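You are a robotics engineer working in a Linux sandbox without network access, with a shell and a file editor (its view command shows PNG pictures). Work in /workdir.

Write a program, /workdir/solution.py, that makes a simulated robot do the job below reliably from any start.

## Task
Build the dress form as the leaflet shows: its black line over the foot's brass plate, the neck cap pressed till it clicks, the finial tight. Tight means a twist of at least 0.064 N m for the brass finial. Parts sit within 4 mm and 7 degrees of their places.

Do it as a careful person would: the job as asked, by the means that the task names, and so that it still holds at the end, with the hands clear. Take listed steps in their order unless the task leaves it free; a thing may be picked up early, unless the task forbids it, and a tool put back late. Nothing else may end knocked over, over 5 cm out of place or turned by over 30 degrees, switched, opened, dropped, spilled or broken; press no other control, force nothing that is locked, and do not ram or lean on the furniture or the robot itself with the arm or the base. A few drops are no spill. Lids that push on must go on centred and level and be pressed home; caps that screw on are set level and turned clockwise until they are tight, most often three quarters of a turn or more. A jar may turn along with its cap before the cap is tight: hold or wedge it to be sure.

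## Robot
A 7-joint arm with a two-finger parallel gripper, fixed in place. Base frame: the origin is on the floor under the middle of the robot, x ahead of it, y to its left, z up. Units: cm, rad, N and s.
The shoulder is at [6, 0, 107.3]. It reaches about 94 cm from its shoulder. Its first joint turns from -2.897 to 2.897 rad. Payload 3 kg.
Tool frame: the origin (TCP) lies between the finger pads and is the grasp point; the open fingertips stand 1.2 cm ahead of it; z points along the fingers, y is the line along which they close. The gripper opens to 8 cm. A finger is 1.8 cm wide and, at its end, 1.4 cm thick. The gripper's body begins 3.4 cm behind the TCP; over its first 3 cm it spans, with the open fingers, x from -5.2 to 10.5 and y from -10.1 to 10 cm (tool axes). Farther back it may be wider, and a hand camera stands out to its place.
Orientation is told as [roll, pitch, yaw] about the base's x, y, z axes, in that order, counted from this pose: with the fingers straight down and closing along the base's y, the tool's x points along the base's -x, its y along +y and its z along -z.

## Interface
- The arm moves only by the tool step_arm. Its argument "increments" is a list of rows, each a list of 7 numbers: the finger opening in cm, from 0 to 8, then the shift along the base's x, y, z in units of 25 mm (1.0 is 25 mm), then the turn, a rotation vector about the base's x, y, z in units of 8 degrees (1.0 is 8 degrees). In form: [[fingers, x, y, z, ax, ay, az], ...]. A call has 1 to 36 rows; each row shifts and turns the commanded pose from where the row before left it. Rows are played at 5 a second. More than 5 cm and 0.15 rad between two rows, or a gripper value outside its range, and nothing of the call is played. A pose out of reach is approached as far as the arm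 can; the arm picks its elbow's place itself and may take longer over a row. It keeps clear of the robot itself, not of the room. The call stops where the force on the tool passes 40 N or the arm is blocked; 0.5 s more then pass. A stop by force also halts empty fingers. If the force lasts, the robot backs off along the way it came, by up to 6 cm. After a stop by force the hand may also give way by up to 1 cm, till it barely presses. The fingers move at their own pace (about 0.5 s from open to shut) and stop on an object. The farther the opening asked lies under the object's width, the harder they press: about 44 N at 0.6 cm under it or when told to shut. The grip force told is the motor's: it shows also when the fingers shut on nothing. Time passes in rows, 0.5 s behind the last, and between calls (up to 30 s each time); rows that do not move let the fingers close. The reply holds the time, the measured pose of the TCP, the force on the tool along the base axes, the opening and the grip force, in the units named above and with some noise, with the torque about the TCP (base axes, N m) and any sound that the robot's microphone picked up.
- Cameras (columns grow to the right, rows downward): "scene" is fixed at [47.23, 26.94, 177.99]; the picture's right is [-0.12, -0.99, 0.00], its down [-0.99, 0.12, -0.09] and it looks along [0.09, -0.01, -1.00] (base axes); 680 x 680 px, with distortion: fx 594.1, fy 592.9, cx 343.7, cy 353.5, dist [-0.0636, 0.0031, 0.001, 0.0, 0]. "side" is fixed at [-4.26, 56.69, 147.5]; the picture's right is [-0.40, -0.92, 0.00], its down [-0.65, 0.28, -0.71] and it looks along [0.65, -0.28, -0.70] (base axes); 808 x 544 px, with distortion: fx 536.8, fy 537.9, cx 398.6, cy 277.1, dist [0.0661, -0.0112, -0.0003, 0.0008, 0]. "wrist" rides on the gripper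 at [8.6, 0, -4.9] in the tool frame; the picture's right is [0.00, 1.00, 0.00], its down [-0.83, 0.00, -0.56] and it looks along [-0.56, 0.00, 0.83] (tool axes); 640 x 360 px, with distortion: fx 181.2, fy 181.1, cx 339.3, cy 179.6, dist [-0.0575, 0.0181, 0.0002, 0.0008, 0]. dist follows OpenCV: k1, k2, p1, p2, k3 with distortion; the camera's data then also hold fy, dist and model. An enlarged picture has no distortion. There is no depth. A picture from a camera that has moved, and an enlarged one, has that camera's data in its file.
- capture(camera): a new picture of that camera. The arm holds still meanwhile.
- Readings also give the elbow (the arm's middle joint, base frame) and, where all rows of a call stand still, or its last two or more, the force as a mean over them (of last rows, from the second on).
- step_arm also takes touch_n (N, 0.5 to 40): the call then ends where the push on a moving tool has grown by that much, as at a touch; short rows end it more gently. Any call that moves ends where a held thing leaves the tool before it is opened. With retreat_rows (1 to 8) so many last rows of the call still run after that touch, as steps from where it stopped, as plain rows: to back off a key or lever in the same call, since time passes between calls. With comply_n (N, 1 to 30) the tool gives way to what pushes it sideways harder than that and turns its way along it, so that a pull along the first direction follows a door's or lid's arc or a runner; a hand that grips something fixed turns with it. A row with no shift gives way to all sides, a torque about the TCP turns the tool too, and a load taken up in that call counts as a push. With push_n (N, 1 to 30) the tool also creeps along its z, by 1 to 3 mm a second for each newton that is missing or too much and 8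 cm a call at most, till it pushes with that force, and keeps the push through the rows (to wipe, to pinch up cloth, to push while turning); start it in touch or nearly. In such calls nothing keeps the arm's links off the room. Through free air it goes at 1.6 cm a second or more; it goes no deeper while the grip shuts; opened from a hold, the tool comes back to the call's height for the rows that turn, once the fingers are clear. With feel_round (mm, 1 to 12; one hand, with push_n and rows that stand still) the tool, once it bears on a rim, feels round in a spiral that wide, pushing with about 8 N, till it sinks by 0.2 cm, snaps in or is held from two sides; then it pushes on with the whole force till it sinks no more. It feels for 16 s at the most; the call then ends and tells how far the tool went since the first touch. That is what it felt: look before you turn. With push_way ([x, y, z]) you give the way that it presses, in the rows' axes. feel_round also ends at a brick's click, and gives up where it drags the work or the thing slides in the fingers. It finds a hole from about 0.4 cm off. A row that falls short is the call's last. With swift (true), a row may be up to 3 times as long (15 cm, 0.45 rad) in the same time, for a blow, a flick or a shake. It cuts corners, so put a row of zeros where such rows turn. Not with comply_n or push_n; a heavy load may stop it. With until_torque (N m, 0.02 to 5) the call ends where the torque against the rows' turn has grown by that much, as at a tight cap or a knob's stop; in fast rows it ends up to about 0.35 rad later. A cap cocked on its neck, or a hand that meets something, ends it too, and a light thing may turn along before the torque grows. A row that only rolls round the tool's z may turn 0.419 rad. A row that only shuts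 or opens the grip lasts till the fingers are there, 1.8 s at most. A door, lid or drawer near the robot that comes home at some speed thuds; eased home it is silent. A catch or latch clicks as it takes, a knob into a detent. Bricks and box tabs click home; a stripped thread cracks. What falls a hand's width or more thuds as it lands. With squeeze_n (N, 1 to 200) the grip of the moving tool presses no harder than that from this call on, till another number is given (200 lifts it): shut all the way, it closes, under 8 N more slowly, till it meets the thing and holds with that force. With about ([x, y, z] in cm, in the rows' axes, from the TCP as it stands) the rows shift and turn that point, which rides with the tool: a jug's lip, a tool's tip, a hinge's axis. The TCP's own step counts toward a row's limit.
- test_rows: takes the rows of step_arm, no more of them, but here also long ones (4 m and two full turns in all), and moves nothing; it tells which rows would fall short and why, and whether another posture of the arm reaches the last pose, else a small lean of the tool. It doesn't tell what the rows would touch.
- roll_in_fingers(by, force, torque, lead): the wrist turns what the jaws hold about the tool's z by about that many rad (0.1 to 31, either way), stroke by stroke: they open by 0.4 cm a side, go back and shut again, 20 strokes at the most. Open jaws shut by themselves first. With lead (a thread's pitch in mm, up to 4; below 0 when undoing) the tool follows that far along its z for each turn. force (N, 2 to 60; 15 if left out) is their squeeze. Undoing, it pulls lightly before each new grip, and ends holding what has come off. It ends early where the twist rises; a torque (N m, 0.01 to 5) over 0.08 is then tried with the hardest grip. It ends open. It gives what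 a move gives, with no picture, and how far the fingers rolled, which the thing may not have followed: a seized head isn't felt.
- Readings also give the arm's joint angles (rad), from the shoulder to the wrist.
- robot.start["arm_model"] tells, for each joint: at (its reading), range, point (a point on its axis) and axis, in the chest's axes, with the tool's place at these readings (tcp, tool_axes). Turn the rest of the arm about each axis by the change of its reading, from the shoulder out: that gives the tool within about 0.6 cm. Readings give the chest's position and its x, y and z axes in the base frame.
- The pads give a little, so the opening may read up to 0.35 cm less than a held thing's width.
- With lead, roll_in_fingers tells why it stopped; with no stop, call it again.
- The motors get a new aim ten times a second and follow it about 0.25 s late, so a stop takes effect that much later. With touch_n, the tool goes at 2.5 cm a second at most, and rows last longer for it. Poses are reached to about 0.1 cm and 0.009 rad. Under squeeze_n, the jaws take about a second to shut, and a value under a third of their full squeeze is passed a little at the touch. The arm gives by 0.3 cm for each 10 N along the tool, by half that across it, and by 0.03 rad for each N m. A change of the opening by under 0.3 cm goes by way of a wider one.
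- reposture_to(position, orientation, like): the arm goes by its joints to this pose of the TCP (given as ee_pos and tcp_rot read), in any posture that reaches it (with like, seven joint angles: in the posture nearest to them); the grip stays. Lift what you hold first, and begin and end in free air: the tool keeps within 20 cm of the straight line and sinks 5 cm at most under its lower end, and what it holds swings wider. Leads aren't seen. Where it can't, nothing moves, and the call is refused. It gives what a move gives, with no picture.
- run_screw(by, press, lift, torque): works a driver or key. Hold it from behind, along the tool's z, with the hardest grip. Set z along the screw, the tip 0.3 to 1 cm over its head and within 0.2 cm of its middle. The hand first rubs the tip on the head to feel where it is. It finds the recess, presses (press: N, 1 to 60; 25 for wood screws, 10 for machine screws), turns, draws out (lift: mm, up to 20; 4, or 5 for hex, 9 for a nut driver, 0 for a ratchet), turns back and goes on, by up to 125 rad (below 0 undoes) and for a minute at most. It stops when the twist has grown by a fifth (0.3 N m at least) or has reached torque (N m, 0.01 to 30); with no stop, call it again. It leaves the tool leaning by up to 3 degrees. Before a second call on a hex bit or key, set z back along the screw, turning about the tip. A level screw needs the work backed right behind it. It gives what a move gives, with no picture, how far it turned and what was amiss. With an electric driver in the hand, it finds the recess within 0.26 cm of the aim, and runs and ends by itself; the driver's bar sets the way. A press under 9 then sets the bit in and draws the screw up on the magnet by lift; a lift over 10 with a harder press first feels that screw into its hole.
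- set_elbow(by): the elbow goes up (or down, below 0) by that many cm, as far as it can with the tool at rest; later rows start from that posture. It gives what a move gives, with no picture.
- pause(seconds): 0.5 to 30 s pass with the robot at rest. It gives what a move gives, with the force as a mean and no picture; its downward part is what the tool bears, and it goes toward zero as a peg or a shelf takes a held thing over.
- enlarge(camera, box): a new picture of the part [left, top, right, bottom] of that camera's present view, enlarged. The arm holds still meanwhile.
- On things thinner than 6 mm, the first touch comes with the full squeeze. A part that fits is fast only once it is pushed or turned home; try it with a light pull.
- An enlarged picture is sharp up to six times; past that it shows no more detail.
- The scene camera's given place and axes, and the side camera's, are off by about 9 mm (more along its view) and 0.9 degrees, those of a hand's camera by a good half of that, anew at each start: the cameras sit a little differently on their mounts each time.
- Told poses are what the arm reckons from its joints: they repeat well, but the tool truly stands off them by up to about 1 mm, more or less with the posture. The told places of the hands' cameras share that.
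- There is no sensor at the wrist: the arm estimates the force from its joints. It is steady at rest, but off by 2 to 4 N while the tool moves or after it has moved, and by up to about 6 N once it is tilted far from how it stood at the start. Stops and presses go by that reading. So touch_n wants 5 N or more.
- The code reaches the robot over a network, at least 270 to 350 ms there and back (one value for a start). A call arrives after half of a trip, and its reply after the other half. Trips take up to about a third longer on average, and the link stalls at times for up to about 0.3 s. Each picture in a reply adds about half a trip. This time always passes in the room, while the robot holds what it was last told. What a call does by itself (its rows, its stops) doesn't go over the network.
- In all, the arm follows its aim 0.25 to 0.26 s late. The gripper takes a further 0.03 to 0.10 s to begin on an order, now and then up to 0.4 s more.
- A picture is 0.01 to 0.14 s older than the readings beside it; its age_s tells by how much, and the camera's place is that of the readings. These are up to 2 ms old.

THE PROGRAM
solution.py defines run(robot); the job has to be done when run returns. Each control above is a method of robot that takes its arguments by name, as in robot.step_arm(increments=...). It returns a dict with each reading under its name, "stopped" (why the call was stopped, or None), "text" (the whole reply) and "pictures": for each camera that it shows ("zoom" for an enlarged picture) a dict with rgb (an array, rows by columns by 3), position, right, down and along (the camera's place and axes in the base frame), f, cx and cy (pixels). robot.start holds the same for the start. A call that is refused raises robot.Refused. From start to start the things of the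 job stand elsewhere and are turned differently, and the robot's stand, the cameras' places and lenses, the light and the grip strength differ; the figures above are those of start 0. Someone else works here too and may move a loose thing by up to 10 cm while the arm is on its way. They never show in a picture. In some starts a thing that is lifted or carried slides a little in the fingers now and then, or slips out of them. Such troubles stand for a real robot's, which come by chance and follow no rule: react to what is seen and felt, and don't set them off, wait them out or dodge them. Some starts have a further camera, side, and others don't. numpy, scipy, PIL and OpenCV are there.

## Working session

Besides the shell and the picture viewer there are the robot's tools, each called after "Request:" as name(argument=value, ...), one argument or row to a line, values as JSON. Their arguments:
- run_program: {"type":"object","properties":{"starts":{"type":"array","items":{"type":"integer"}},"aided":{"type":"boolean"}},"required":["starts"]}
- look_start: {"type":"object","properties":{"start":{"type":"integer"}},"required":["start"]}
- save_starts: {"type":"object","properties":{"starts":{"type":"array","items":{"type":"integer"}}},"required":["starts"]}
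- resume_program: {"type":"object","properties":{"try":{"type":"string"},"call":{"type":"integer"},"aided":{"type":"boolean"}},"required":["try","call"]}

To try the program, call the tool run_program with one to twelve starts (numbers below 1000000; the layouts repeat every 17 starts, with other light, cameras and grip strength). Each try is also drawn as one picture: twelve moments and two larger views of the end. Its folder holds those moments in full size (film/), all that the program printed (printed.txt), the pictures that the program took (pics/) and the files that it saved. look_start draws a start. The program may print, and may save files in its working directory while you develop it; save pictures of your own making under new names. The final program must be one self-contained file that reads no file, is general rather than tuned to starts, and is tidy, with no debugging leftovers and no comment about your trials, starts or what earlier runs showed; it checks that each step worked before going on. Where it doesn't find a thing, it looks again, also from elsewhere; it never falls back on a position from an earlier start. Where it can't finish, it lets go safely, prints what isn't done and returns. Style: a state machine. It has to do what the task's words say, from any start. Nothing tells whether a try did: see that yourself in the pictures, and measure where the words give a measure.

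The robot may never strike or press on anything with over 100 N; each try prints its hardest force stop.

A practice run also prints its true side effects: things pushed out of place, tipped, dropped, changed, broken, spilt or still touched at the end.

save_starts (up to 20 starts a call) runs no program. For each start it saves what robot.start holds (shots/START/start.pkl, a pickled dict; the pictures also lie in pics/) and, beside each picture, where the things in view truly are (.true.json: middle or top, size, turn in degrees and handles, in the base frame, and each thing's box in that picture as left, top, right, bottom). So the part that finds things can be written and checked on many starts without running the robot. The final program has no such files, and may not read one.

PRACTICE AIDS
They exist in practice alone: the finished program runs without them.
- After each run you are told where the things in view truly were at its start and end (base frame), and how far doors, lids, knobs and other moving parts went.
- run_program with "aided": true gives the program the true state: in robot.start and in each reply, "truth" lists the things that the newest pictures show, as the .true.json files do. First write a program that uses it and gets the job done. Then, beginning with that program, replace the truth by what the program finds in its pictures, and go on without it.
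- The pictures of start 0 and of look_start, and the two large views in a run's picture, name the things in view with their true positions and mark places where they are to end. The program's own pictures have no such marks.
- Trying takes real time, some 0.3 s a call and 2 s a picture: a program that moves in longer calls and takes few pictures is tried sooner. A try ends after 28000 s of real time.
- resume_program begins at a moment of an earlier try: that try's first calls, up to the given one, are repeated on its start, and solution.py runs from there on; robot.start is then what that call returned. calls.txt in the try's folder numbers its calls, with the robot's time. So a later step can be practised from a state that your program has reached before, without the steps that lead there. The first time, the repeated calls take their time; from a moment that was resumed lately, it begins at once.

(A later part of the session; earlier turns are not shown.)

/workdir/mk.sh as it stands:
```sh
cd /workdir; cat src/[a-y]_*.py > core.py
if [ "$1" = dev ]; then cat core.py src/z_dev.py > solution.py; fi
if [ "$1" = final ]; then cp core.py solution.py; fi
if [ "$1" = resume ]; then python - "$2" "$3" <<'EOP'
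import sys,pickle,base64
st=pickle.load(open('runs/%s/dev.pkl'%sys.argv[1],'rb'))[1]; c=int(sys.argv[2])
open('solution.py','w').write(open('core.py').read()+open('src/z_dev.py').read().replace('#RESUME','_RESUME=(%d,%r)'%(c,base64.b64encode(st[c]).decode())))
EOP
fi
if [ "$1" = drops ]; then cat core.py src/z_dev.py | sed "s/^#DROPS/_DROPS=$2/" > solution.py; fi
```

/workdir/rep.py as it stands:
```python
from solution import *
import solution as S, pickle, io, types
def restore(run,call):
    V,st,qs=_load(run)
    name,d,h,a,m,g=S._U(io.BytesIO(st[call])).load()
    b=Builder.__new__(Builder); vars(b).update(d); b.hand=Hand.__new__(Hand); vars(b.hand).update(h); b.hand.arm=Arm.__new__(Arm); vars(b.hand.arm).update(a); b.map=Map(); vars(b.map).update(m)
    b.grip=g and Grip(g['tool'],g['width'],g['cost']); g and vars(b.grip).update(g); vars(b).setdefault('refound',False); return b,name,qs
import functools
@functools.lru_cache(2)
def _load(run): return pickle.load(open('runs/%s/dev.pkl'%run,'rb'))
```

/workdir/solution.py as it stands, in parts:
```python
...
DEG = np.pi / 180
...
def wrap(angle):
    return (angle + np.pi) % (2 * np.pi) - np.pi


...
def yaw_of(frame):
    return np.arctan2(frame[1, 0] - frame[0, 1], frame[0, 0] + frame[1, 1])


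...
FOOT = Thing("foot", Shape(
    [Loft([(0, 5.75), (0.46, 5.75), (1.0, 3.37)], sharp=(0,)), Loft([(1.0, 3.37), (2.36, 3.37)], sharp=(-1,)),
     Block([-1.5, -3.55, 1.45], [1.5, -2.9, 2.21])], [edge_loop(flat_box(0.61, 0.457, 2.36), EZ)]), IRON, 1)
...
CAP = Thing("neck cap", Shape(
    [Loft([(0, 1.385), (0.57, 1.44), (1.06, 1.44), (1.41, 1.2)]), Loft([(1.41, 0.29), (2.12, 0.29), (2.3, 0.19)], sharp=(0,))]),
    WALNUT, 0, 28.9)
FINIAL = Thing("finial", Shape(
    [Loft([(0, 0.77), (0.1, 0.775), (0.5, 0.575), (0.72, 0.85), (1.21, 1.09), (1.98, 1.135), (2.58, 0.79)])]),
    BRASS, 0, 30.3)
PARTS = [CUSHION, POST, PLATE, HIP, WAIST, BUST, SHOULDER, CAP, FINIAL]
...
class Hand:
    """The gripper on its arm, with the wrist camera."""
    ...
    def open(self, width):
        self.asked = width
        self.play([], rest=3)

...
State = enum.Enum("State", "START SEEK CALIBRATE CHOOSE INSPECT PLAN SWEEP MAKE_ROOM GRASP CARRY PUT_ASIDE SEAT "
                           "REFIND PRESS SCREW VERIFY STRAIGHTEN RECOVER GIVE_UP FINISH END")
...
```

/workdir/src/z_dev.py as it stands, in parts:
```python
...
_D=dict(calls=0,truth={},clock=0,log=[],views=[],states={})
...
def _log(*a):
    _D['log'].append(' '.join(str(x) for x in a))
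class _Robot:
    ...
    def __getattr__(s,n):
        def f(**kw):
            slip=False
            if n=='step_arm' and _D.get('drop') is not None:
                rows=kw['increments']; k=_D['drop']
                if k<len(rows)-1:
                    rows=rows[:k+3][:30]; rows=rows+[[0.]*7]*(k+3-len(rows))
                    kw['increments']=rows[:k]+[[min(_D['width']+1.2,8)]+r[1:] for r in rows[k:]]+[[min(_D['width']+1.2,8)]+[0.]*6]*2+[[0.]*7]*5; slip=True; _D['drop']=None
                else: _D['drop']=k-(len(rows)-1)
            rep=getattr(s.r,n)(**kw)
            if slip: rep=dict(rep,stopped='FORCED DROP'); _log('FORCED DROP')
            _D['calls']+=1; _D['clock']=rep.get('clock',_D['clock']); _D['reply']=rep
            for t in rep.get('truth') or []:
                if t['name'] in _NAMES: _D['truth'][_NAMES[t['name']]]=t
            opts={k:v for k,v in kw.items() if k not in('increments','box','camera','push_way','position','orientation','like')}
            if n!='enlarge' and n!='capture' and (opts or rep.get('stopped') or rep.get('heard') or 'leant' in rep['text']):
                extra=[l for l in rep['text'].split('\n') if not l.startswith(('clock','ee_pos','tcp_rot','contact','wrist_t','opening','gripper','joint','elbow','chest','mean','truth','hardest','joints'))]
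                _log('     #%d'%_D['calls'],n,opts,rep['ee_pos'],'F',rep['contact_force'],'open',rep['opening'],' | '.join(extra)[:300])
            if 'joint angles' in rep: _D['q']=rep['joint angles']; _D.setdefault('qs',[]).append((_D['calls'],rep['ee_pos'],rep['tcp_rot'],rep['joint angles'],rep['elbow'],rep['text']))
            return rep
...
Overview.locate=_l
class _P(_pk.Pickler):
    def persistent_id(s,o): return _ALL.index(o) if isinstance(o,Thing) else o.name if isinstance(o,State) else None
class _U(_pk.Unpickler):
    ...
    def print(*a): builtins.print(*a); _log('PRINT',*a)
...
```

Request:
run_program(
  starts=[500,501,502,503,504,505,506,507,508,509,510,511],
)

```text
start 500: the program ran to its end; ended at 912 s after 414 calls; force stops 0; side effects: none; picture: runs/033_start500/film.png
truly, at the start (base frame, cm): dress form foot middle [63.1, 30.3, 75.2], turned 158.0 degrees; pin cushion middle [37.5, 24.9, 74.9], turned 14.0 degrees; turned post middle [47.2, 41.5, 79.6], turned -45.0 degrees; oval plate middle [23.8, 49.6, 76.2], turned 28.0 degrees; hip section middle [82.7, 17.9, 78.2], turned -3.0 degrees; waist section middle [55.8, 43.7, 78.1], turned 139.0 degrees; bust section middle [79.0, 1.3, 77.9], turned -70.0 degrees; shoulder section middle [34.4, 41.3, 78.1], turned -168.0 degrees; neck cap middle [56.0, 15.3, 75.1], turned -58.0 degrees; brass finial middle [66.8, 1.8, 76.2], turned -135.0 degrees; dress form parts board middle [41.5, 47.2, 75.2], turned -45.0 degrees
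truly, at the end (base frame, cm): dress form foot middle [63.1, 30.3, 75.2], turned 158.0 degrees; pin cushion middle [63.0, 30.3, 77.3], turned -174.0 degrees; turned post middle [63.1, 30.3, 79.5], turned 158.0 degrees; oval plate middle [63.0, 30.3, 84.0], turned 157.0 degrees; hip section middle [63.0, 30.1, 86.9], turned 155.0 degrees; waist section middle [63.0, 30.2, 91.6], turned 152.0 degrees; bust section middle [63.3, 30.6, 96.0], turned 154.0 degrees; shoulder section middle [63.1, 30.4, 100.4], turned 156.0 degrees; neck cap middle [63.1, 30.3, 104.0], turned 172.0 degrees; brass finial middle [63.1, 30.3, 105.7], turned 157.0 degrees
The dress form is built.

start 501: the program ran to its end; ended at 1161 s after 521 calls; force stops 0; side effects: none; picture: runs/033_start501/film.png
truly, at the start (base frame, cm): dress form foot middle [41.2, 40.7, 75.2], turned -36.0 degrees; pin cushion middle [27.6, 60.7, 75.7], turned -102.0 degrees; turned post middle [36.6, 59.2, 79.6], turned -45.0 degrees; oval plate middle [10.9, 63.4, 76.2], turned 174.0 degrees; hip section middle [81.8, 18.8, 78.0], turned -123.0 degrees; waist section middle [22.2, 70.0, 78.1], turned 83.0 degrees; bust section middle [61.3, 24.4, 77.9], turned 83.0 degrees; shoulder section middle [43.9, 67.5, 78.1], turned 131.0 degrees; neck cap middle [55.3, 52.5, 75.1], turned 39.0 degrees; brass finial middle [70.5, 40.0, 76.2], turned -1.0 degrees; dress form parts board middle [30.9, 64.8, 75.2], turned -45.0 degrees
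truly, at the end (base frame, cm): dress form foot middle [41.2, 40.7, 75.2], turned -36.0 degrees; pin cushion middle [41.3, 40.8, 77.3], turned 178.0 degrees; turned post middle [41.2, 40.8, 79.5], turned 145.0 degrees; oval plate middle [41.2, 40.8, 84.0], turned -34.0 degrees; hip section middle [41.3, 40.9, 86.9], turned -36.0 degrees; waist section middle [41.2, 40.8, 91.6], turned -36.0 degrees; bust section middle [41.0, 40.4, 96.0], turned -34.0 degrees; shoulder section middle [41.1, 40.6, 100.4], turned -35.0 degrees; neck cap middle [41.3, 40.7, 104.2], turned -7.0 degrees; brass finial middle [41.3, 40.7, 105.8], turned -22.0 degrees
hip section, carry: the arm was stopped: stopped in row 7: the held thing left the tool; the commanded pose is now the measured one
bust section, carry: the arm was stopped: stopped in row 11: the held thing left the tool; the commanded pose is now the measured one
The dress form is built.

start 502: the program ran to its end; ended at 1158 s after 520 calls; force stops 0; side effects: none; picture: runs/033_start502/film.png
truly, at the start (base frame, cm): dress form foot middle [50.8, 26.7, 75.2], turned 55.0 degrees; pin cushion middle [53.0, 50.9, 75.7], turned -59.0 degrees; turned post middle [43.2, 45.3, 79.6], turned -47.0 degrees; oval plate middle [33.9, 51.1, 76.2], turned 121.0 degrees; hip section middle [87.2, 12.3, 78.2], turned 99.0 degrees; waist section middle [29.2, 64.7, 77.9], turned 105.0 degrees; bust section middle [65.6, 21.6, 77.9], turned -46.0 degrees; shoulder section middle [18.8, 50.2, 78.1], turned -80.0 degrees; neck cap middle [64.5, -2.0, 75.7], turned -160.0 degrees; brass finial middle [76.4, -3.2, 76.2], turned -31.0 degrees; dress form parts board middle [37.8, 51.2, 75.2], turned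 -47.0 degrees
truly, at the end (base frame, cm): dress form foot middle [50.8, 26.7, 75.2], turned 55.0 degrees; pin cushion middle [50.8, 26.7, 77.3], turned -109.0 degrees; turned post middle [50.8, 26.7, 79.5], turned -125.0 degrees; oval plate middle [50.8, 26.7, 84.0], turned 54.0 degrees; hip section middle [50.6, 26.9, 86.9], turned 53.0 degrees; waist section middle [50.8, 26.8, 91.6], turned 51.0 degrees; bust section middle [51.1, 26.5, 96.0], turned 53.0 degrees; shoulder section middle [50.9, 26.7, 100.4], turned 55.0 degrees; neck cap middle [50.8, 26.7, 104.0], turned 17.0 degrees; brass finial middle [50.8, 26.7, 105.7], turned 135.0 degrees
bust section, carry: it has left the fingers
bust section, grasp: the arm was stopped: stopped in row 6: the held thing left the tool; the commanded pose is now the measured one
shoulder section, seat: it did not go onto its seat
The dress form is built.

start 503: the program ran to its end; ended at 1197 s after 526 calls; force stops 0; side effects: none; picture: runs/033_start503/film.png
truly, at the start (base frame, cm): dress form foot middle [50.5, 40.8, 75.2], turned -72.0 degrees; pin cushion middle [16.4, 64.5, 75.6], turned 102.0 degrees; turned post middle [33.0, 48.6, 79.6], turned -45.0 degrees; oval plate middle [39.4, 69.3, 75.4], turned 146.0 degrees; hip section middle [79.3, 17.6, 78.2], turned -51.0 degrees; waist section middle [25.1, 40.9, 78.1], turned -96.0 degrees; bust section middle [43.3, 23.8, 77.1], turned -136.0 degrees; shoulder section middle [25.4, 72.0, 78.1], turned 69.0 degrees; neck cap middle [60.8, 0.4, 75.9], turned -91.0 degrees; brass finial middle [63.2, 28.5, 76.2], turned -6.0 degrees; dress form parts board middle [27.4, 54.2, 75.2], turned -45.0 degrees
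truly, at the end (base frame, cm): dress form foot middle [50.5, 40.8, 75.2], turned -72.0 degrees; pin cushion middle [50.5, 40.8, 77.3], turned -19.0 degrees; turned post middle [50.5, 40.8, 79.5], turned -73.0 degrees; oval plate middle [50.5, 40.9, 84.0], turned -73.0 degrees; hip section middle [50.7, 40.9, 86.9], turned -75.0 degrees; waist section middle [50.5, 40.9, 91.6], turned -74.0 degrees; bust section middle [50.1, 40.7, 96.0], turned -72.0 degrees; shoulder section middle [50.3, 40.8, 100.4], turned -72.0 degrees; neck cap middle [50.4, 40.9, 104.2], turned -116.0 degrees; brass finial middle [50.4, 40.9, 105.8], turned 40.0 degrees
neck cap, carry: the arm was stopped: stopped in row 13: the held thing left the tool; the commanded pose is now the measured one
oval plate, carry: the arm was stopped: stopped in row 7: the held thing left the tool; the commanded pose is now the measured one
oval plate, carry: the arm was stopped: stopped in row 23: the held thing left the tool; the commanded pose is now the measured one
The dress form is built.

start 504: the program ran to its end; ended at 985 s after 428 calls; force stops 0; side effects: none; picture: runs/033_start504/film.png
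truly, at the start (base frame, cm): dress form foot middle [57.7, 28.1, 75.2], turned 155.0 degrees; pin cushion middle [44.5, 59.0, 75.7], turned -44.0 degrees; turned post middle [47.2, 41.5, 79.6], turned -45.0 degrees; oval plate middle [27.8, 47.6, 76.2], turned 158.0 degrees; hip section middle [74.8, 19.8, 78.2], turned 99.0 degrees; waist section middle [34.6, 62.2, 77.9], turned -110.0 degrees; bust section middle [45.9, 18.5, 77.1], turned 132.0 degrees; shoulder section middle [51.3, 49.4, 78.1], turned -21.0 degrees; neck cap middle [73.3, 8.6, 75.9], turned 23.0 degrees; brass finial middle [56.3, 8.7, 75.4], turned 31.0 degrees; dress form parts board middle [41.5, 47.2, 75.2], turned -45.0 degrees
truly, at the end (base frame, cm): dress form foot middle [57.7, 28.1, 75.2], turned 155.0 degrees; pin cushion middle [57.8, 28.2, 77.3], turned 172.0 degrees; turned post middle [57.7, 28.1, 79.5], turned 154.0 degrees; oval plate middle [57.7, 28.1, 84.0], turned 154.0 degrees; hip section middle [57.6, 28.0, 86.9], turned 153.0 degrees; waist section middle [57.7, 28.1, 91.6], turned 151.0 degrees; bust section middle [57.9, 28.5, 96.0], turned 153.0 degrees; shoulder section middle [57.7, 28.2, 100.4], turned 155.0 degrees; neck cap middle [57.7, 28.1, 104.0], turned 14.0 degrees; brass finial middle [57.7, 28.1, 105.7], turned 50.0 degrees
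The dress form is built.

start 505: the program ran to its end; ended at 879 s after 382 calls; force stops 0; side effects: none; picture: runs/033_start505/film.png
truly, at the start (base frame, cm): dress form foot middle [58.3, 29.3, 75.2], turned -85.0 degrees; pin cushion middle [53.5, 3.8, 75.3], turned -158.0 degrees; turned post middle [43.6, 38.0, 79.6], turned -45.0 degrees; oval plate middle [24.1, 32.6, 75.9], turned 160.0 degrees; hip section middle [82.6, -1.6, 78.2], turned -18.0 degrees; waist section middle [32.0, 38.4, 78.1], turned -50.0 degrees; bust section middle [74.7, 20.3, 77.9], turned 147.0 degrees; shoulder section middle [50.7, 59.8, 77.3], turned -162.0 degrees; neck cap middle [42.2, 19.1, 75.1], turned -64.0 degrees; brass finial middle [50.4, 12.9, 75.4], turned -122.0 degrees; dress form parts board middle [73.8, 5.7, 74.4], turned -51.0 degrees
truly, at the end (base frame, cm): dress form foot middle [58.3, 29.3, 75.2], turned -85.0 degrees; pin cushion middle [58.4, 29.4, 77.3], turned -171.0 degrees; turned post middle [58.3, 29.3, 79.5], turned 95.0 degrees; oval plate middle [58.3, 29.3, 84.0], turned 94.0 degrees; hip section middle [58.5, 29.3, 86.9], turned -83.0 degrees; waist section middle [58.4, 29.3, 91.6], turned -85.0 degrees; bust section middle [57.9, 29.3, 96.0], turned -85.0 degrees; shoulder section middle [58.2, 29.4, 100.4], turned -86.0 degrees; neck cap middle [58.3, 29.4, 104.0], turned 136.0 degrees; brass finial middle [58.3, 29.4, 105.7], turned 92.0 degrees
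The dress form is built.

start 506: the program ran to its end; ended at 1090 s after 485 calls; force stops 0; side effects: none; picture: runs/033_start506/film.png
truly, at the start (base frame, cm): dress form foot middle [39.8, 22.4, 75.2], turned 173.0 degrees; pin cushion middle [22.9, 28.9, 75.4], turned -153.0 degrees; turned post middle [33.0, 41.5, 79.6], turned -45.0 degrees; oval plate middle [10.4, 51.4, 76.2], turned 53.0 degrees; hip section middle [63.0, 23.4, 78.2], turned 49.0 degrees; waist section middle [31.0, 51.1, 78.1], turned 169.0 degrees; bust section middle [47.4, 36.0, 77.1], turned 123.0 degrees; shoulder section middle [38.3, 63.8, 77.3], turned -151.0 degrees; neck cap middle [75.9, 11.1, 75.9], turned 84.0 degrees; brass finial middle [89.0, 12.3, 75.4], turned 160.0 degrees; dress form parts board middle [27.4, 47.2, 75.2], turned -45.0 degrees
truly, at the end (base frame, cm): dress form foot middle [39.8, 22.4, 75.2], turned 173.0 degrees; pin cushion middle [39.8, 22.4, 77.3], turned -156.0 degrees; turned post middle [39.7, 22.3, 79.5], turned -7.0 degrees; oval plate middle [39.8, 22.3, 84.0], turned 173.0 degrees; hip section middle [39.7, 22.1, 86.9], turned 172.0 degrees; waist section middle [39.7, 22.2, 91.6], turned 172.0 degrees; bust section middle [39.8, 22.7, 96.0], turned 172.0 degrees; shoulder section middle [39.7, 22.4, 100.4], turned 172.0 degrees; neck cap middle [39.7, 22.3, 104.0], turned 62.0 degrees; brass finial middle [39.7, 22.3, 105.7], turned -35.0 degrees
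The dress form is built.

start 507: the program ran to its end; ended at 887 s after 394 calls; force stops 0; side effects: none; picture: runs/033_start507/film.png
truly, at the start (base frame, cm): dress form foot middle [59.6, 41.0, 75.2], turned -112.0 degrees; pin cushion middle [34.0, 45.9, 75.7], turned -154.0 degrees; turned post middle [43.8, 52.0, 79.6], turned -39.0 degrees; oval plate middle [48.5, 33.2, 75.4], turned -34.0 degrees; hip section middle [64.2, 9.2, 78.1], turned -143.0 degrees; waist section middle [37.8, 75.1, 78.1], turned -30.0 degrees; bust section middle [69.5, 30.3, 77.9], turned 137.0 degrees; shoulder section middle [44.8, 64.4, 78.1], turned -144.0 degrees; neck cap middle [77.5, 10.4, 75.9], turned -77.0 degrees; brass finial middle [49.8, 22.5, 75.4], turned 31.0 degrees; dress form parts board middle [37.6, 57.1, 75.2], turned -39.0 degrees
truly, at the end (base frame, cm): dress form foot middle [59.6, 41.0, 75.2], turned -112.0 degrees; pin cushion middle [59.7, 41.0, 77.3], turned 154.0 degrees; turned post middle [59.6, 41.0, 79.5], turned 69.0 degrees; oval plate middle [59.6, 41.0, 84.0], turned -112.0 degrees; hip section middle [59.8, 41.0, 86.9], turned -112.0 degrees; waist section middle [59.7, 41.0, 91.6], turned -115.0 degrees; bust section middle [59.2, 41.3, 96.0], turned -113.0 degrees; shoulder section middle [59.5, 41.2, 100.4], turned -112.0 degrees; neck cap middle [59.6, 41.1, 104.0], turned -40.0 degrees; brass finial middle [59.6, 41.1, 105.7], turned -96.0 degrees
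The dress form is built.

start 508: the program ran to its end; ended at 981 s after 437 calls; force stops 0; side effects: none; picture: runs/033_start508/film.png
truly, at the start (base frame, cm): dress form foot middle [45.2, 36.4, 75.2], turned -127.0 degrees; pin cushion middle [37.9, 25.6, 74.9], turned 42.0 degrees; turned post middle [36.9, 51.9, 79.6], turned -47.0 degrees; oval plate middle [16.7, 62.2, 76.2], turned 46.0 degrees; hip section middle [63.0, 2.9, 78.0], turned -114.0 degrees; waist section middle [25.5, 43.9, 78.1], turned -121.0 degrees; bust section middle [70.9, 31.5, 77.9], turned 170.0 degrees; shoulder section middle [30.9, 63.7, 78.1], turned -12.0 degrees; neck cap middle [57.1, 42.0, 75.1], turned 40.0 degrees; brass finial middle [43.0, 21.2, 75.4], turned 177.0 degrees; dress form parts board middle [68.5, 20.6, 74.4], turned -44.0 degrees
truly, at the end (base frame, cm): dress form foot middle [45.2, 36.4, 75.2], turned -127.0 degrees; pin cushion middle [45.1, 36.5, 77.3], turned -102.0 degrees; turned post middle [45.2, 36.4, 79.5], turned -127.0 degrees; oval plate middle [45.2, 36.5, 84.0], turned 52.0 degrees; hip section middle [45.4, 36.4, 86.9], turned -129.0 degrees; waist section middle [45.3, 36.5, 91.6], turned -129.0 degrees; bust section middle [44.9, 36.9, 96.0], turned -129.0 degrees; shoulder section middle [45.1, 36.7, 100.4], turned -127.0 degrees; neck cap middle [45.2, 36.6, 104.0], turned -104.0 degrees; brass finial middle [45.2, 36.6, 105.7], turned 138.0 degrees
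The dress form is built.

start 509: the program ran to its end; ended at 925 s after 408 calls; force stops 0; side effects: none; picture: runs/033_start509/film.png
truly, at the start (base frame, cm): dress form foot middle [58.4, 26.2, 75.2], turned 73.0 degrees; pin cushion middle [33.1, 39.3, 75.7], turned -164.0 degrees; turned post middle [47.2, 41.5, 79.6], turned -45.0 degrees; oval plate middle [54.7, 40.5, 76.2], turned 53.0 degrees; hip section middle [84.6, 7.9, 78.2], turned -132.0 degrees; waist section middle [33.6, 54.2, 78.1], turned -77.0 degrees; bust section middle [50.5, 14.5, 77.1], turned -63.0 degrees; shoulder section middle [50.0, 61.1, 77.9], turned 13.0 degrees; neck cap middle [75.4, -4.9, 75.9], turned -59.0 degrees; brass finial middle [59.1, -1.3, 75.1], turned -48.0 degrees; dress form parts board middle [78.9, 8.3, 74.4], turned -45.0 degrees
truly, at the end (base frame, cm): dress form foot middle [58.4, 26.2, 75.2], turned 73.0 degrees; pin cushion middle [58.4, 26.2, 77.3], turned 74.0 degrees; turned post middle [58.4, 26.1, 79.5], turned -107.0 degrees; oval plate middle [58.5, 26.1, 84.0], turned 74.0 degrees; hip section middle [58.3, 26.2, 86.9], turned 72.0 degrees; waist section middle [58.4, 26.2, 91.6], turned 72.0 degrees; bust section middle [58.8, 26.0, 96.0], turned 72.0 degrees; shoulder section middle [58.5, 26.1, 100.4], turned 72.0 degrees; neck cap middle [58.4, 26.1, 104.0], turned 174.0 degrees; brass finial middle [58.4, 26.1, 105.7], turned -30.0 degrees
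neck cap, grasp: it is no longer where it was measured
The dress form is built.

start 510: the program ran to its end; ended at 1109 s after 492 calls; force stops 0; side effects: none; picture: runs/033_start510/film.png
truly, at the start (base frame, cm): dress form foot middle [60.0, 36.6, 75.2], turned 71.0 degrees; pin cushion middle [53.7, 52.5, 75.7], turned -72.0 degrees; turned post middle [47.0, 48.9, 79.6], turned -45.0 degrees; oval plate middle [39.0, 61.2, 76.2], turned -147.0 degrees; hip section middle [82.1, 8.5, 78.2], turned -114.0 degrees; waist section middle [27.3, 41.8, 77.3], turned 155.0 degrees; bust section middle [71.5, 25.2, 77.9], turned 110.0 degrees; shoulder section middle [51.1, 68.6, 77.8], turned -102.0 degrees; neck cap middle [58.0, 10.2, 75.1], turned 83.0 degrees; brass finial middle [90.9, 21.5, 76.2], turned -8.0 degrees
truly, at the end (base frame, cm): dress form foot middle [60.0, 36.6, 75.2], turned 71.0 degrees; pin cushion middle [60.0, 36.6, 77.3], turned 90.0 degrees; turned post middle [60.0, 36.6, 79.5], turned -108.0 degrees; oval plate middle [60.0, 36.7, 84.0], turned 72.0 degrees; hip section middle [59.8, 36.8, 86.9], turned 71.0 degrees; waist section middle [59.9, 36.8, 91.6], turned 71.0 degrees; bust section middle [60.3, 36.7, 96.0], turned 72.0 degrees; shoulder section middle [60.0, 36.8, 100.4], turned 72.0 degrees; neck cap middle [59.9, 36.9, 104.2], turned 82.0 degrees; brass finial middle [59.9, 36.9, 105.8], turned 110.0 degrees
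hip section, grasp: the arm was stopped: stopped in row 6: the held thing left the tool; the commanded pose is now the measured one
bust section, carry: the arm was stopped: stopped in row 8: the held thing left the tool; the commanded pose is now the measured one
bust section, seat: it did not go onto its seat
The dress form is built.

start 511: the program ran to its end; ended at 999 s after 468 calls; force stops 0; side effects: none; picture: runs/033_start511/film.png
truly, at the start (base frame, cm): dress form foot middle [60.1, 48.0, 75.2], turned -105.0 degrees; pin cushion middle [48.6, 36.5, 74.9], turned -23.0 degrees; turned post middle [43.6, 59.2, 79.6], turned -45.0 degrees; oval plate middle [19.0, 66.8, 76.2], turned 10.0 degrees; hip section middle [87.5, 26.1, 78.2], turned 5.0 degrees; waist section middle [49.0, 64.1, 78.1], turned -134.0 degrees; bust section middle [78.5, 16.2, 77.9], turned 130.0 degrees; shoulder section middle [34.9, 77.0, 78.1], turned -67.0 degrees; neck cap middle [59.2, 16.5, 75.1], turned -81.0 degrees; brass finial middle [76.4, 37.5, 76.2], turned 160.0 degrees; dress form parts board middle [38.0, 64.8, 75.2], turned -45.0 degrees; dress form parts board middle [74.7, 28.1, 74.4], turned -45.0 degrees
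truly, at the end (base frame, cm): dress form foot middle [60.1, 48.0, 75.2], turned -105.0 degrees; pin cushion middle [60.1, 48.0, 77.3], turned -69.0 degrees; turned post middle [60.1, 48.0, 79.5], turned -105.0 degrees; oval plate middle [60.0, 48.0, 84.0], turned 76.0 degrees; hip section middle [60.2, 47.9, 86.9], turned -106.0 degrees; waist section middle [60.1, 47.9, 91.6], turned -103.0 degrees; bust section middle [59.6, 48.0, 96.0], turned -105.0 degrees; shoulder section middle [59.9, 47.9, 100.4], turned -105.0 degrees; neck cap middle [60.1, 47.9, 104.0], turned -81.0 degrees; brass finial middle [60.1, 47.9, 105.7], turned -171.0 degrees
waist section, inspect: it is not where it was thought to be
The dress form is built.
```

```bash
cd /workdir && cat > t45.py <<'E'
import numpy as np
# end states of run 033: foot, cushion, post, plate, hip, waist, bust, shoulder, cap, finial (x, y, z, yaw)
R={500:[(63.1,30.3,75.2,158),(63.0,30.3,77.3,0),(63.1,30.3,79.5,158),(63.0,30.3,84.0,157),(63.0,30.1,86.9,155),(63.0,30.2,91.6,152),(63.3,30.6,96.0,154),(63.1,30.4,100.4,156),(63.1,30.3,104.0,0),(63.1,30.3,105.7,0)],
501:[(41.2,40.7,75.2,-36),(41.3,40.8,77.3,0),(41.2,40.8,79.5,145),(41.2,40.8,84,-34),(41.3,40.9,86.9,-36),(41.2,40.8,91.6,-36),(41.0,40.4,96,-34),(41.1,40.6,100.4,-35),(41.3,40.7,104.2,0),(41.3,40.7,105.8,0)],
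502:[(50.8,26.7,75.2,55),(50.8,26.7,77.3,0),(50.8,26.7,79.5,-125),(50.8,26.7,84,54),(50.6,26.9,86.9,53),(50.8,26.8,91.6,51),(51.1,26.5,96,53),(50.9,26.7,100.4,55),(50.8,26.7,104,0),(50.8,26.7,105.7,0)],
503:[(50.5,40.8,75.2,-72),(50.5,40.8,77.3,0),(50.5,40.8,79.5,-73),(50.5,40.9,84,-73),(50.7,40.9,86.9,-75),(50.5,40.9,91.6,-74),(50.1,40.7,96,-72),(50.3,40.8,100.4,-72),(50.4,40.9,104.2,0),(50.4,40.9,105.8,0)],
504:[(57.7,28.1,75.2,155),(57.8,28.2,77.3,0),(57.7,28.1,79.5,154),(57.7,28.1,84,154),(57.6,28.0,86.9,153),(57.7,28.1,91.6,151),(57.9,28.5,96,153),(57.7,28.2,100.4,155),(57.7,28.1,104,0),(57.7,28.1,105.7,0)],
505:[(58.3,29.3,75.2,-85),(58.4,29.4,77.3,0),(58.3,29.3,79.5,95),(58.3,29.3,84,94),(58.5,29.3,86.9,-83),(58.4,29.3,91.6,-85),(57.9,29.3,96,-85),(58.2,29.4,100.4,-86),(58.3,29.4,104,0),(58.3,29.4,105.7,0)],
506:[(39.8,22.4,75.2,173),(39.8,22.4,77.3,0),(39.7,22.3,79.5,-7),(39.8,22.3,84,173),(39.7,22.1,86.9,172),(39.7,22.2,91.6,172),(39.8,22.7,96,172),(39.7,22.4,100.4,172),(39.7,22.3,104,0),(39.7,22.3,105.7,0)],
507:[(59.6,41.0,75.2,-112),(59.7,41.0,77.3,0),(59.6,41.0,79.5,69),(59.6,41.0,84,-112),(59.8,41.0,86.9,-112),(59.7,41.0,91.6,-115),(59.2,41.3,96,-113),(59.5,41.2,100.4,-112),(59.6,41.1,104,0),(59.6,41.1,105.7,0)],
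508:[(45.2,36.4,75.2,-127),(45.1,36.5,77.3,0),(45.2,36.4,79.5,-127),(45.2,36.5,84,52),(45.4,36.4,86.9,-129),(45.3,36.5,91.6,-129),(44.9,36.9,96,-129),(45.1,36.7,100.4,-127),(45.2,36.6,104,0),(45.2,36.6,105.7,0)],
509:[(58.4,26.2,75.2,73),(58.4,26.2,77.3,0),(58.4,26.1,79.5,-107),(58.5,26.1,84,74),(58.3,26.2,86.9,72),(58.4,26.2,91.6,72),(58.8,26.0,96,72),(58.5,26.1,100.4,72),(58.4,26.1,104,0),(58.4,26.1,105.7,0)],
510:[(60.0,36.6,75.2,71),(60.0,36.6,77.3,0),(60.0,36.6,79.5,-108),(60.0,36.7,84,72),(59.8,36.8,86.9,71),(59.9,36.8,91.6,71),(60.3,36.7,96,72),(60.0,36.8,100.4,72),(59.9,36.9,104.2,0),(59.9,36.9,105.8,0)],
511:[(60.1,48.0,75.2,-105),(60.1,48.0,77.3,0),(60.1,48.0,79.5,-105),(60.0,48.0,84,76),(60.2,47.9,86.9,-106),(60.1,47.9,91.6,-103),(59.6,48.0,96,-105),(59.9,47.9,100.4,-105),(60.1,47.9,104,0),(60.1,47.9,105.7,0)]}
import solution as S
np.set_printoptions(precision=2,suppress=True,linewidth=200)
nominal=np.array([(t.shape.low+t.shape.high)/2+[0,0,t.seat] for t in S.PARTS]); print(nominal.T)
for s,r in R.items():
    r=np.array(r,float); a=np.radians(r[0,3]); Rz=np.array([[np.cos(a),-np.sin(a),0],[np.sin(a),np.cos(a),0],[0,0,1]])
    d=(r[1:,:3]-[r[0,0],r[0,1],74])@Rz-nominal
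    y=[((r[i,3]-r[0,3])*k+180)%360/k-180/k for i,k in ((2,2),(3,2),(4,1),(5,1),(6,1),(7,1))]
    print(s,'mm',np.round(10*np.linalg.norm(d,axis=1),1),'yaw',np.array(y))
E
python t45.py; ls runs/033_start510; tail -42 runs/033_start510/calls.txt | cut -c1-200; cat runs/033_start510/printed.txt; cat t38.py
```

```text
[[ 0.01  0.01  0.    0.    0.    0.    0.    0.01  0.02]
 [ 0.    0.    0.    0.16  0.04 -0.4  -0.1   0.    0.  ]
 [ 3.31  5.48 10.05 12.91 17.59 22.   26.41 30.05 31.59]]
500 mm [1.  0.2 1.1 0.7 1.1 0.9 0.4 0.5 1.1] yaw [ 0. -1. -3. -6. -4. -2.]
501 mm [1.4 1.1 1.1 0.8 0.8 0.4 0.5 1.8 2.3] yaw [1. 2. 0. 0. 2. 1.]
502 mm [0.2 0.2 0.5 1.3 0.8 0.4 0.6 0.5 1.1] yaw [ 0. -1. -2. -4. -2.  0.]
503 mm [0.2 0.2 1.1 0.7 1.  0.4 1.1 2.1 2.6] yaw [-1. -1. -3. -2.  0.  0.]
504 mm [1.4 0.2 0.5 0.5 0.4 0.5 0.4 0.5 1.1] yaw [-1. -1. -2. -4. -2.  0.]
505 mm [1.5 0.2 0.5 0.5 0.7 0.4 1.1 1.2 1.6] yaw [ 0. -1.  2.  0.  0. -1.]
506 mm [0.2 1.3 1.1 1.7 1.9 1.1 1.5 1.4 1.7] yaw [ 0.  0. -1. -1. -1. -1.]
507 mm [1.  0.2 0.5 0.8 0.7 1.6 1.7 1.2 1.6] yaw [ 1.  0.  0. -3. -1.  0.]
508 mm [1.4 0.2 1.1 1.2 1.4 2.6 2.4 2.1 2.4] yaw [ 0. -1. -2. -2. -2.  0.]
509 mm [0.2 1.2 1.5 0.7 0.4 0.9 0.7 1.2 1.6] yaw [ 0.  1. -1. -1. -1. -1.]
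510 mm [0.2 0.2 1.1 1.6 2.  2.4 2.5 3.4 3.7] yaw [1. 1. 0. 0. 1. 1.]
511 mm [0.2 0.2 1.1 0.8 0.9 1.5 1.6 1.  1.4] yaw [ 0.  1. -1.  2.  0.  0.]
calls.txt
film
film.png
pics
printed.txt
solution.py
451 970.2 s step_arm
452 999.5 s roll_in_fingers
453 1003.1 s step_arm
454 1038.2 s roll_in_fingers
455 1039.9 s step_arm
456 1041.8 s step_arm
457 1043.2 s step_arm
458 1045.0 s reposture_to
459 1046.4 s step_arm
460 1046.8 s enlarge
461 1050.7 s step_arm
462 1051.1 s enlarge
463 1054.5 s step_arm
464 1054.8 s enlarge
465 1059.0 s step_arm
466 1060.4 s reposture_to
467 1060.7 s enlarge
468 1067.3 s step_arm
469 1068.7 s reposture_to
470 1070.5 s step_arm
471 1071.7 s step_arm
472 1073.0 s step_arm
473 1074.3 s step_arm
474 1076.6 s step_arm
475 1078.6 s step_arm
476 1080.3 s step_arm
477 1081.9 s step_arm
478 1083.4 s step_arm
479 1084.6 s step_arm
480 1085.8 s step_arm
481 1087.5 s step_arm
482 1089.4 s step_arm
483 1091.2 s step_arm
484 1091.7 s enlarge
485 1095.7 s step_arm
486 1097.0 s reposture_to
487 1097.4 s enlarge
488 1100.0 s step_arm
489 1100.4 s enlarge
490 1104.6 s step_arm
491 1104.9 s enlarge
492 1109.1 s step_arm
hip section, grasp: the arm was stopped: stopped in row 6: the held thing left the tool; the commanded pose is now the measured one
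bust section, carry: the arm was stopped: stopped in row 8: the held thing left the tool; the commanded pose is now the measured one
bust section, seat: it did not go onto its seat
The dress form is built.
from rep import *
import glob,re,sys
np.set_printoptions(precision=2,suppress=True,linewidth=200)
for f in sorted(glob.glob('runs/%s*/log.txt'%sys.argv[1])):
    run=f[5:-8]; L=open(f).read().split('\n'); st=''; snap=[]; zs=[]
    for l in L:
        if l.startswith('== '): st=l.split()[5]
        if 'heard: snap' in l: snap.append((st,re.search(r'\{.*?\}',l).group(0)))
    try:
        V,S_,qs=pickle.load(open('runs/%s/dev.pkl'%run,'rb'))
        for c in sorted(S_):
            b,name,_=restore(run,c)
            if (name=='PRESS' or name in('INSPECT','GRASP') and b.part is FINIAL and CAP in b.built) and CAP in b.map and SHOULDER in b.map: zs.append('%s %.2f'%(name[0],b.map[CAP][2,3]-b.map[SHOULDER][2,3]-5.79))
        print(run,snap,zs[:2])
    except Exception as e: print(run,'err',e)
```

View /workdir/runs/033_start510/film.png

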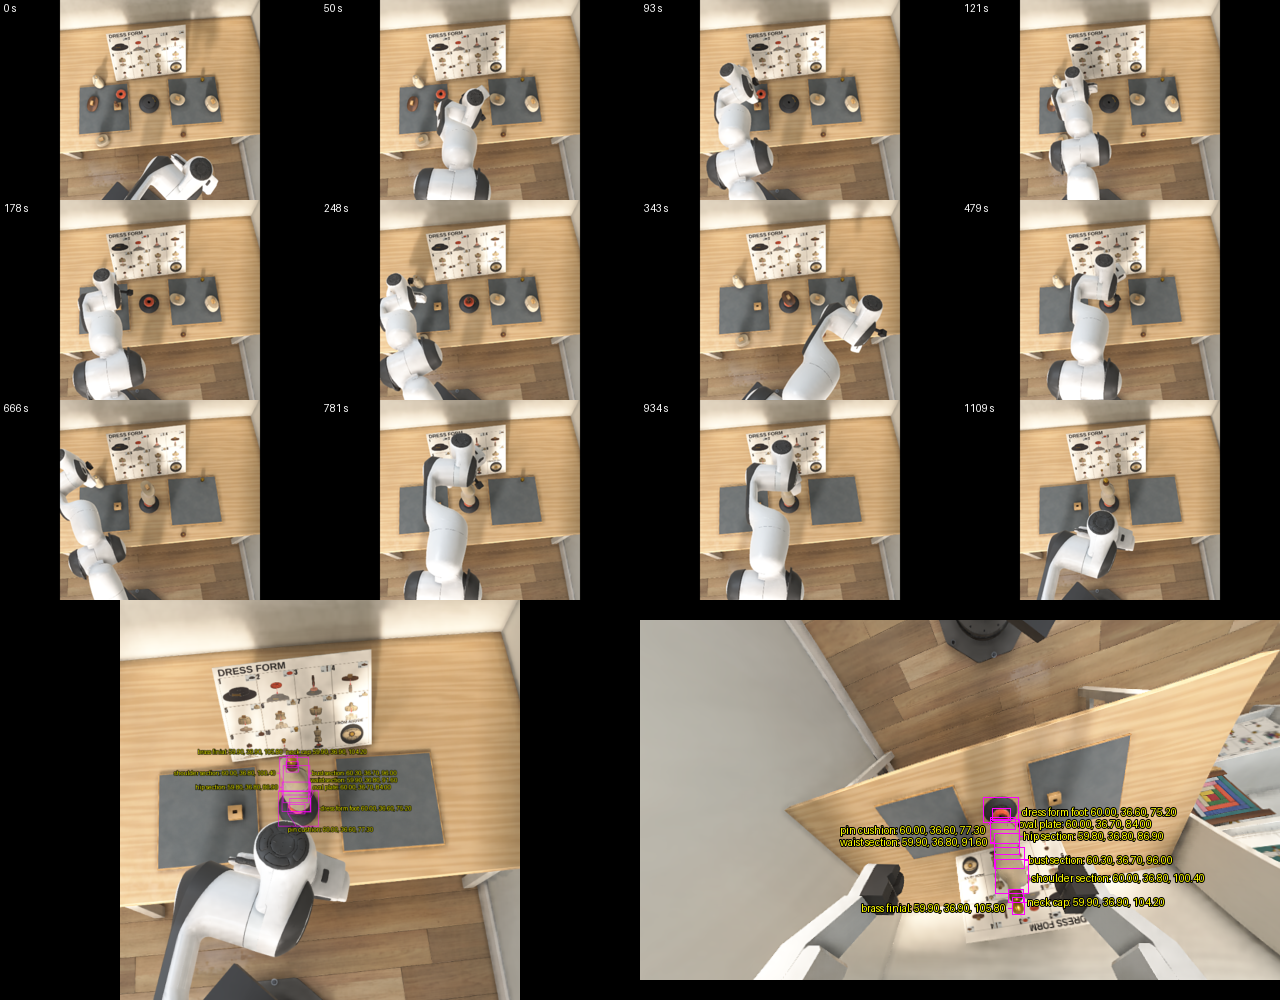

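```bash
cd /workdir && cat src/g_hand.py
```

```text
# ---------------------------------------------------------------- the hand

class Setback(Exception):
    """A step did not work out."""


class Hand:
    """The gripper on its arm, with the wrist camera."""

    def __init__(self, robot):
        self.robot, self.arm, self.asked, self.clicked = robot, Arm(robot.start), 8.0, False
        self.note(robot.start)
        self.lens = robot.capture(camera="wrist")["pictures"]["wrist"]
        self.mount = self.told_mount = inverse(self.tool) @ told_camera(self.lens)

    def note(self, reply):
        """Takes in a reply's readings and tells why its call was stopped, if it was."""
        self.tool = pose(reply["ee_pos"], Rotation.from_euler("xyz", reply["tcp_rot"]).as_matrix() @ DOWN)
        self.opening, self.joints = reply["opening"], np.array(reply["joint angles"])
        self.listen(reply)
        return reply["stopped"]

    def listen(self, reply):
        self.clicked |= any(sound in str(reply.get("heard")) for sound in ("snap", "click"))

    def play(self, tools, rest=0, **options):
        """Goes through the poses, then rests for some rows. Tells why it was stopped, if it was."""
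        steps = [np.r_[(b - a)[:3, 3] / 2.5, turn_vector(b[:3, :3] @ a[:3, :3].T) / (8 * DEG)]
                 for a, b in zip([self.tool] + tools, tools)] + [np.zeros(6)] * rest
        rows = [[float(np.clip(self.asked, 0, 8)), *step.tolist()] for step in steps]
        for first in range(0, len(rows), 36):
            stopped = self.note(self.robot.step_arm(increments=rows[first:first + 36], **options))
            if stopped:
                return stopped
        return None

    def go(self, tools):
        """Goes through the poses, and makes up for what it then lacks of the last."""
        for _ in range(3):
            stopped = self.play(tools, rest=1)
            if stopped:
                raise Setback(f"the arm was stopped: {stopped}")
            if not tools or (np.linalg.norm((self.tool - tools[-1])[:3, 3]) < 0.5 and angle_between(self.tool, tools[-1]) < 0.04):
                return
            tools = between(self.tool, tools[-1], 1.5)
        raise Setback("the arm fell short")

    def move(self, stops, step=3.0):
        self.go(through([self.tool] + stops, step))

    def cruise(self, stops):
        """Goes through free air. The arm lets its elbow stray, so it goes in legs and sets the elbow upright between them."""
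        tools = through([self.tool] + stops)
        while tools:
            count = max(self.arm.rows_upright(self.joints, tools), 1)
            self.go(tools[:count])
            tools = tools[count:]
            upright_joints = self.arm.solve([self.tool])[0][0]
            if np.abs(self.joints - upright_joints).max() > (0.1 if tools else 0.2):
                angles = Rotation.from_matrix(self.tool[:3, :3] @ DOWN).as_euler("xyz")
                with contextlib.suppress(self.robot.Refused):
                    if self.note(self.robot.reposture_to(position=self.tool[:3, 3].tolist(), orientation=angles.tolist(),
                                                         like=upright_joints.tolist())):
                        raise Setback("the arm was stopped while it set its elbow")

    def close_in(self, goal, way=EZ):
        """Comes to a pose from one side in shrinking steps, each of which corrects the one before."""
        for length in (1.2, 0.5, 0.2, 0):
            self.move([shifted(goal, length * way)], 1.5)

    def creep(self, goal, way=EZ, step=0.12):
        """Goes slowly along a straight line that ends at the goal. Tells whether something held it back."""
        lengths = np.arange(0, (self.tool - goal)[:3, 3] @ way - step / 2, step)[::-1]
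        stopped = self.play([shifted(goal, length * way) for length in lengths], touch_n=6)
        return bool(stopped or (self.tool - goal)[:3, 3] @ way > 0.3)

    def open(self, width):
        self.asked = width
        self.play([], rest=3)

    def shut(self, force):
        self.asked = 0.0
        self.play([], rest=6, squeeze_n=force)

    def press(self, force, **options):
        self.play([], rest=10, push_n=force, push_way=[0, 0, -1], **options)

    def screw(self, angle, torque):
        """Rolls what is between the fingers clockwise. Tells whether the twist rose to the torque."""
        stopped = self.note(self.robot.roll_in_fingers(by=angle, force=15, torque=torque, lead=1.0))
        self.asked = self.opening
        return "torque" in str(stopped)

    def enlarge(self, box):
        reply = self.robot.enlarge(camera="wrist", box=[int(side) for side in box])
        self.listen(reply)
        picture = reply["pictures"]["zoom"]
        return picture, told_camera(picture) @ inverse(self.told_mount)

    def look(self, points, margin):
        """An enlarged view of these points and a margin round them."""
        local = apply(inverse(self.tool @ self.mount), points)
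        depth = np.maximum(local[:, 2:], 3)
        square = ((local[:, :2] / depth) ** 2).sum(axis=1, keepdims=True).clip(max=3)
        (k1, k2), f, size = self.lens["dist"][:2], self.lens["f"], np.array(self.lens["rgb"].shape[1::-1])
        pixels = [self.lens["cx"], self.lens["cy"]] + f * local[:, :2] / depth * (1 + k1 * square + k2 * square ** 2)
        low, high = (np.clip(end, 0, size) for end in (pixels.min(axis=0), pixels.max(axis=0)))
        half = np.maximum((high - low) / 2 + f * margin / depth.mean(), size / 12)
        picture, tool = self.enlarge([*np.maximum((low + high) / 2 - half, 0), *np.minimum((low + high) / 2 + half, size)])
        view = View(picture, tool @ self.mount, tool)
        view.covers.append((Shape([Block(*block) for block in finger_blocks(self.opening, 0.9)]), tool))
        return view


class Map:
    """Where things are: as measured closely, or as the scene camera saw them, set right by those seen both ways."""

    def __init__(self):
        self.seen, self.measured, self.pairs = {}, {}, {}

    def __contains__(self, thing):
        return thing in self.measured or thing in self.seen

    def __getitem__(self, thing):
        return self.measured[thing] if thing in self.measured else shifted(self.seen[thing], self.error(self.seen[thing]))

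    def places(self, *without):
        return {thing: self[thing] for thing in {**self.seen, **self.measured} if thing not in without}

    def error(self, frame):
        """What the scene camera is off by at this pose, by the shift, turn and scale that fit the pairs best."""
        if not self.pairs:
            return np.zeros(3)
        seen, measured = np.transpose(list(self.pairs.values()))
        spread, errors = seen - seen.mean(), measured - seen
        slope = spread.conj() @ errors / (spread.conj() @ spread + 400)
        error = errors.mean() + slope * (complex(*frame[:2, 3]) - seen.mean())
        return np.array([error.real, error.imag, 0])

    def as_seen(self, frame):
        return shifted(frame, -self.error(frame))

    def measure(self, thing, frame):
        if thing in self.seen and (not self.pairs or flat_distance(self[thing][:3, 3], frame[:3, 3]) < 1.5):
            self.pairs[thing] = [complex(*apply(place, thing.shape.middle)[:2]) for place in (self.seen[thing], frame)]
        else:
            self.seen.pop(thing, None)
        self.measured[thing] = frame

    def forget(self, thing):
        self.seen.pop(thing, None)
        self.measured.pop(thing, None)
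```

```bash
cd /workdir && cp solution.py final_033.py && cp -r src src_bak7 && python t38.py 032; python - <<'E'
s=open('/workdir/src/z_dev.py').read()
s=s.replace('''class _P(_pk.Pickler):''','''def _form_truth(tag):
    F=_D['truth'].get(FOOT)
    if F: _log('   TRUTH',tag,' '.join('%s %d (%.1f %.1f %.1f)'%(t.name[:4],round(wrap(max(t.turns,1)*(_D['truth'][t]['yaw']-F['yaw'])*DEG)/max(t.turns,1)/DEG),*(np.array(_D['truth'][t]['centre'])-F['centre'])) for t in PARTS[1:] if t in _D['truth']))
_move=Hand.move
def _m(self,stops,step=3.0):
    import sys
    _move(self,stops,step)
    if sys._getframe(1).f_code.co_name in('straighten','release') and _D['truth'] and _D.get('top'):
        self.robot.capture(camera='wrist'); _form_truth('tool yaw %.1f %s'%(yaw_of(self.tool)/DEG,self.tool[:3,3]))
Hand.move=_m
class _P(_pk.Pickler):''')
s=s.replace("            _D['drop']=None\n            if state is State.CARRY","            _D['drop']=None; _D['top']=b.part in(CAP,FINIAL)\n            if _D['top']: _form_truth(state.name)\n            if state is State.CARRY")
open('/workdir/src/z_dev.py','w').write(s)
E
sh mk.sh dev; python -c "import solution"
```

```text
032_start412 err module 'solution' has no attribute '_U'
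032_start413 err module 'solution' has no attribute '_U'
032_start414 err module 'solution' has no attribute '_U'
032_start415 err module 'solution' has no attribute '_U'
032_start416 err module 'solution' has no attribute '_U'
032_start417 err module 'solution' has no attribute '_U'
032_start418 err module 'solution' has no attribute '_U'
032_start419 err module 'solution' has no attribute '_U'
032_start420 err module 'solution' has no attribute '_U'
032_start421 err module 'solution' has no attribute '_U'
032_start422 err module 'solution' has no attribute '_U'
032_start423 err module 'solution' has no attribute '_U'
```

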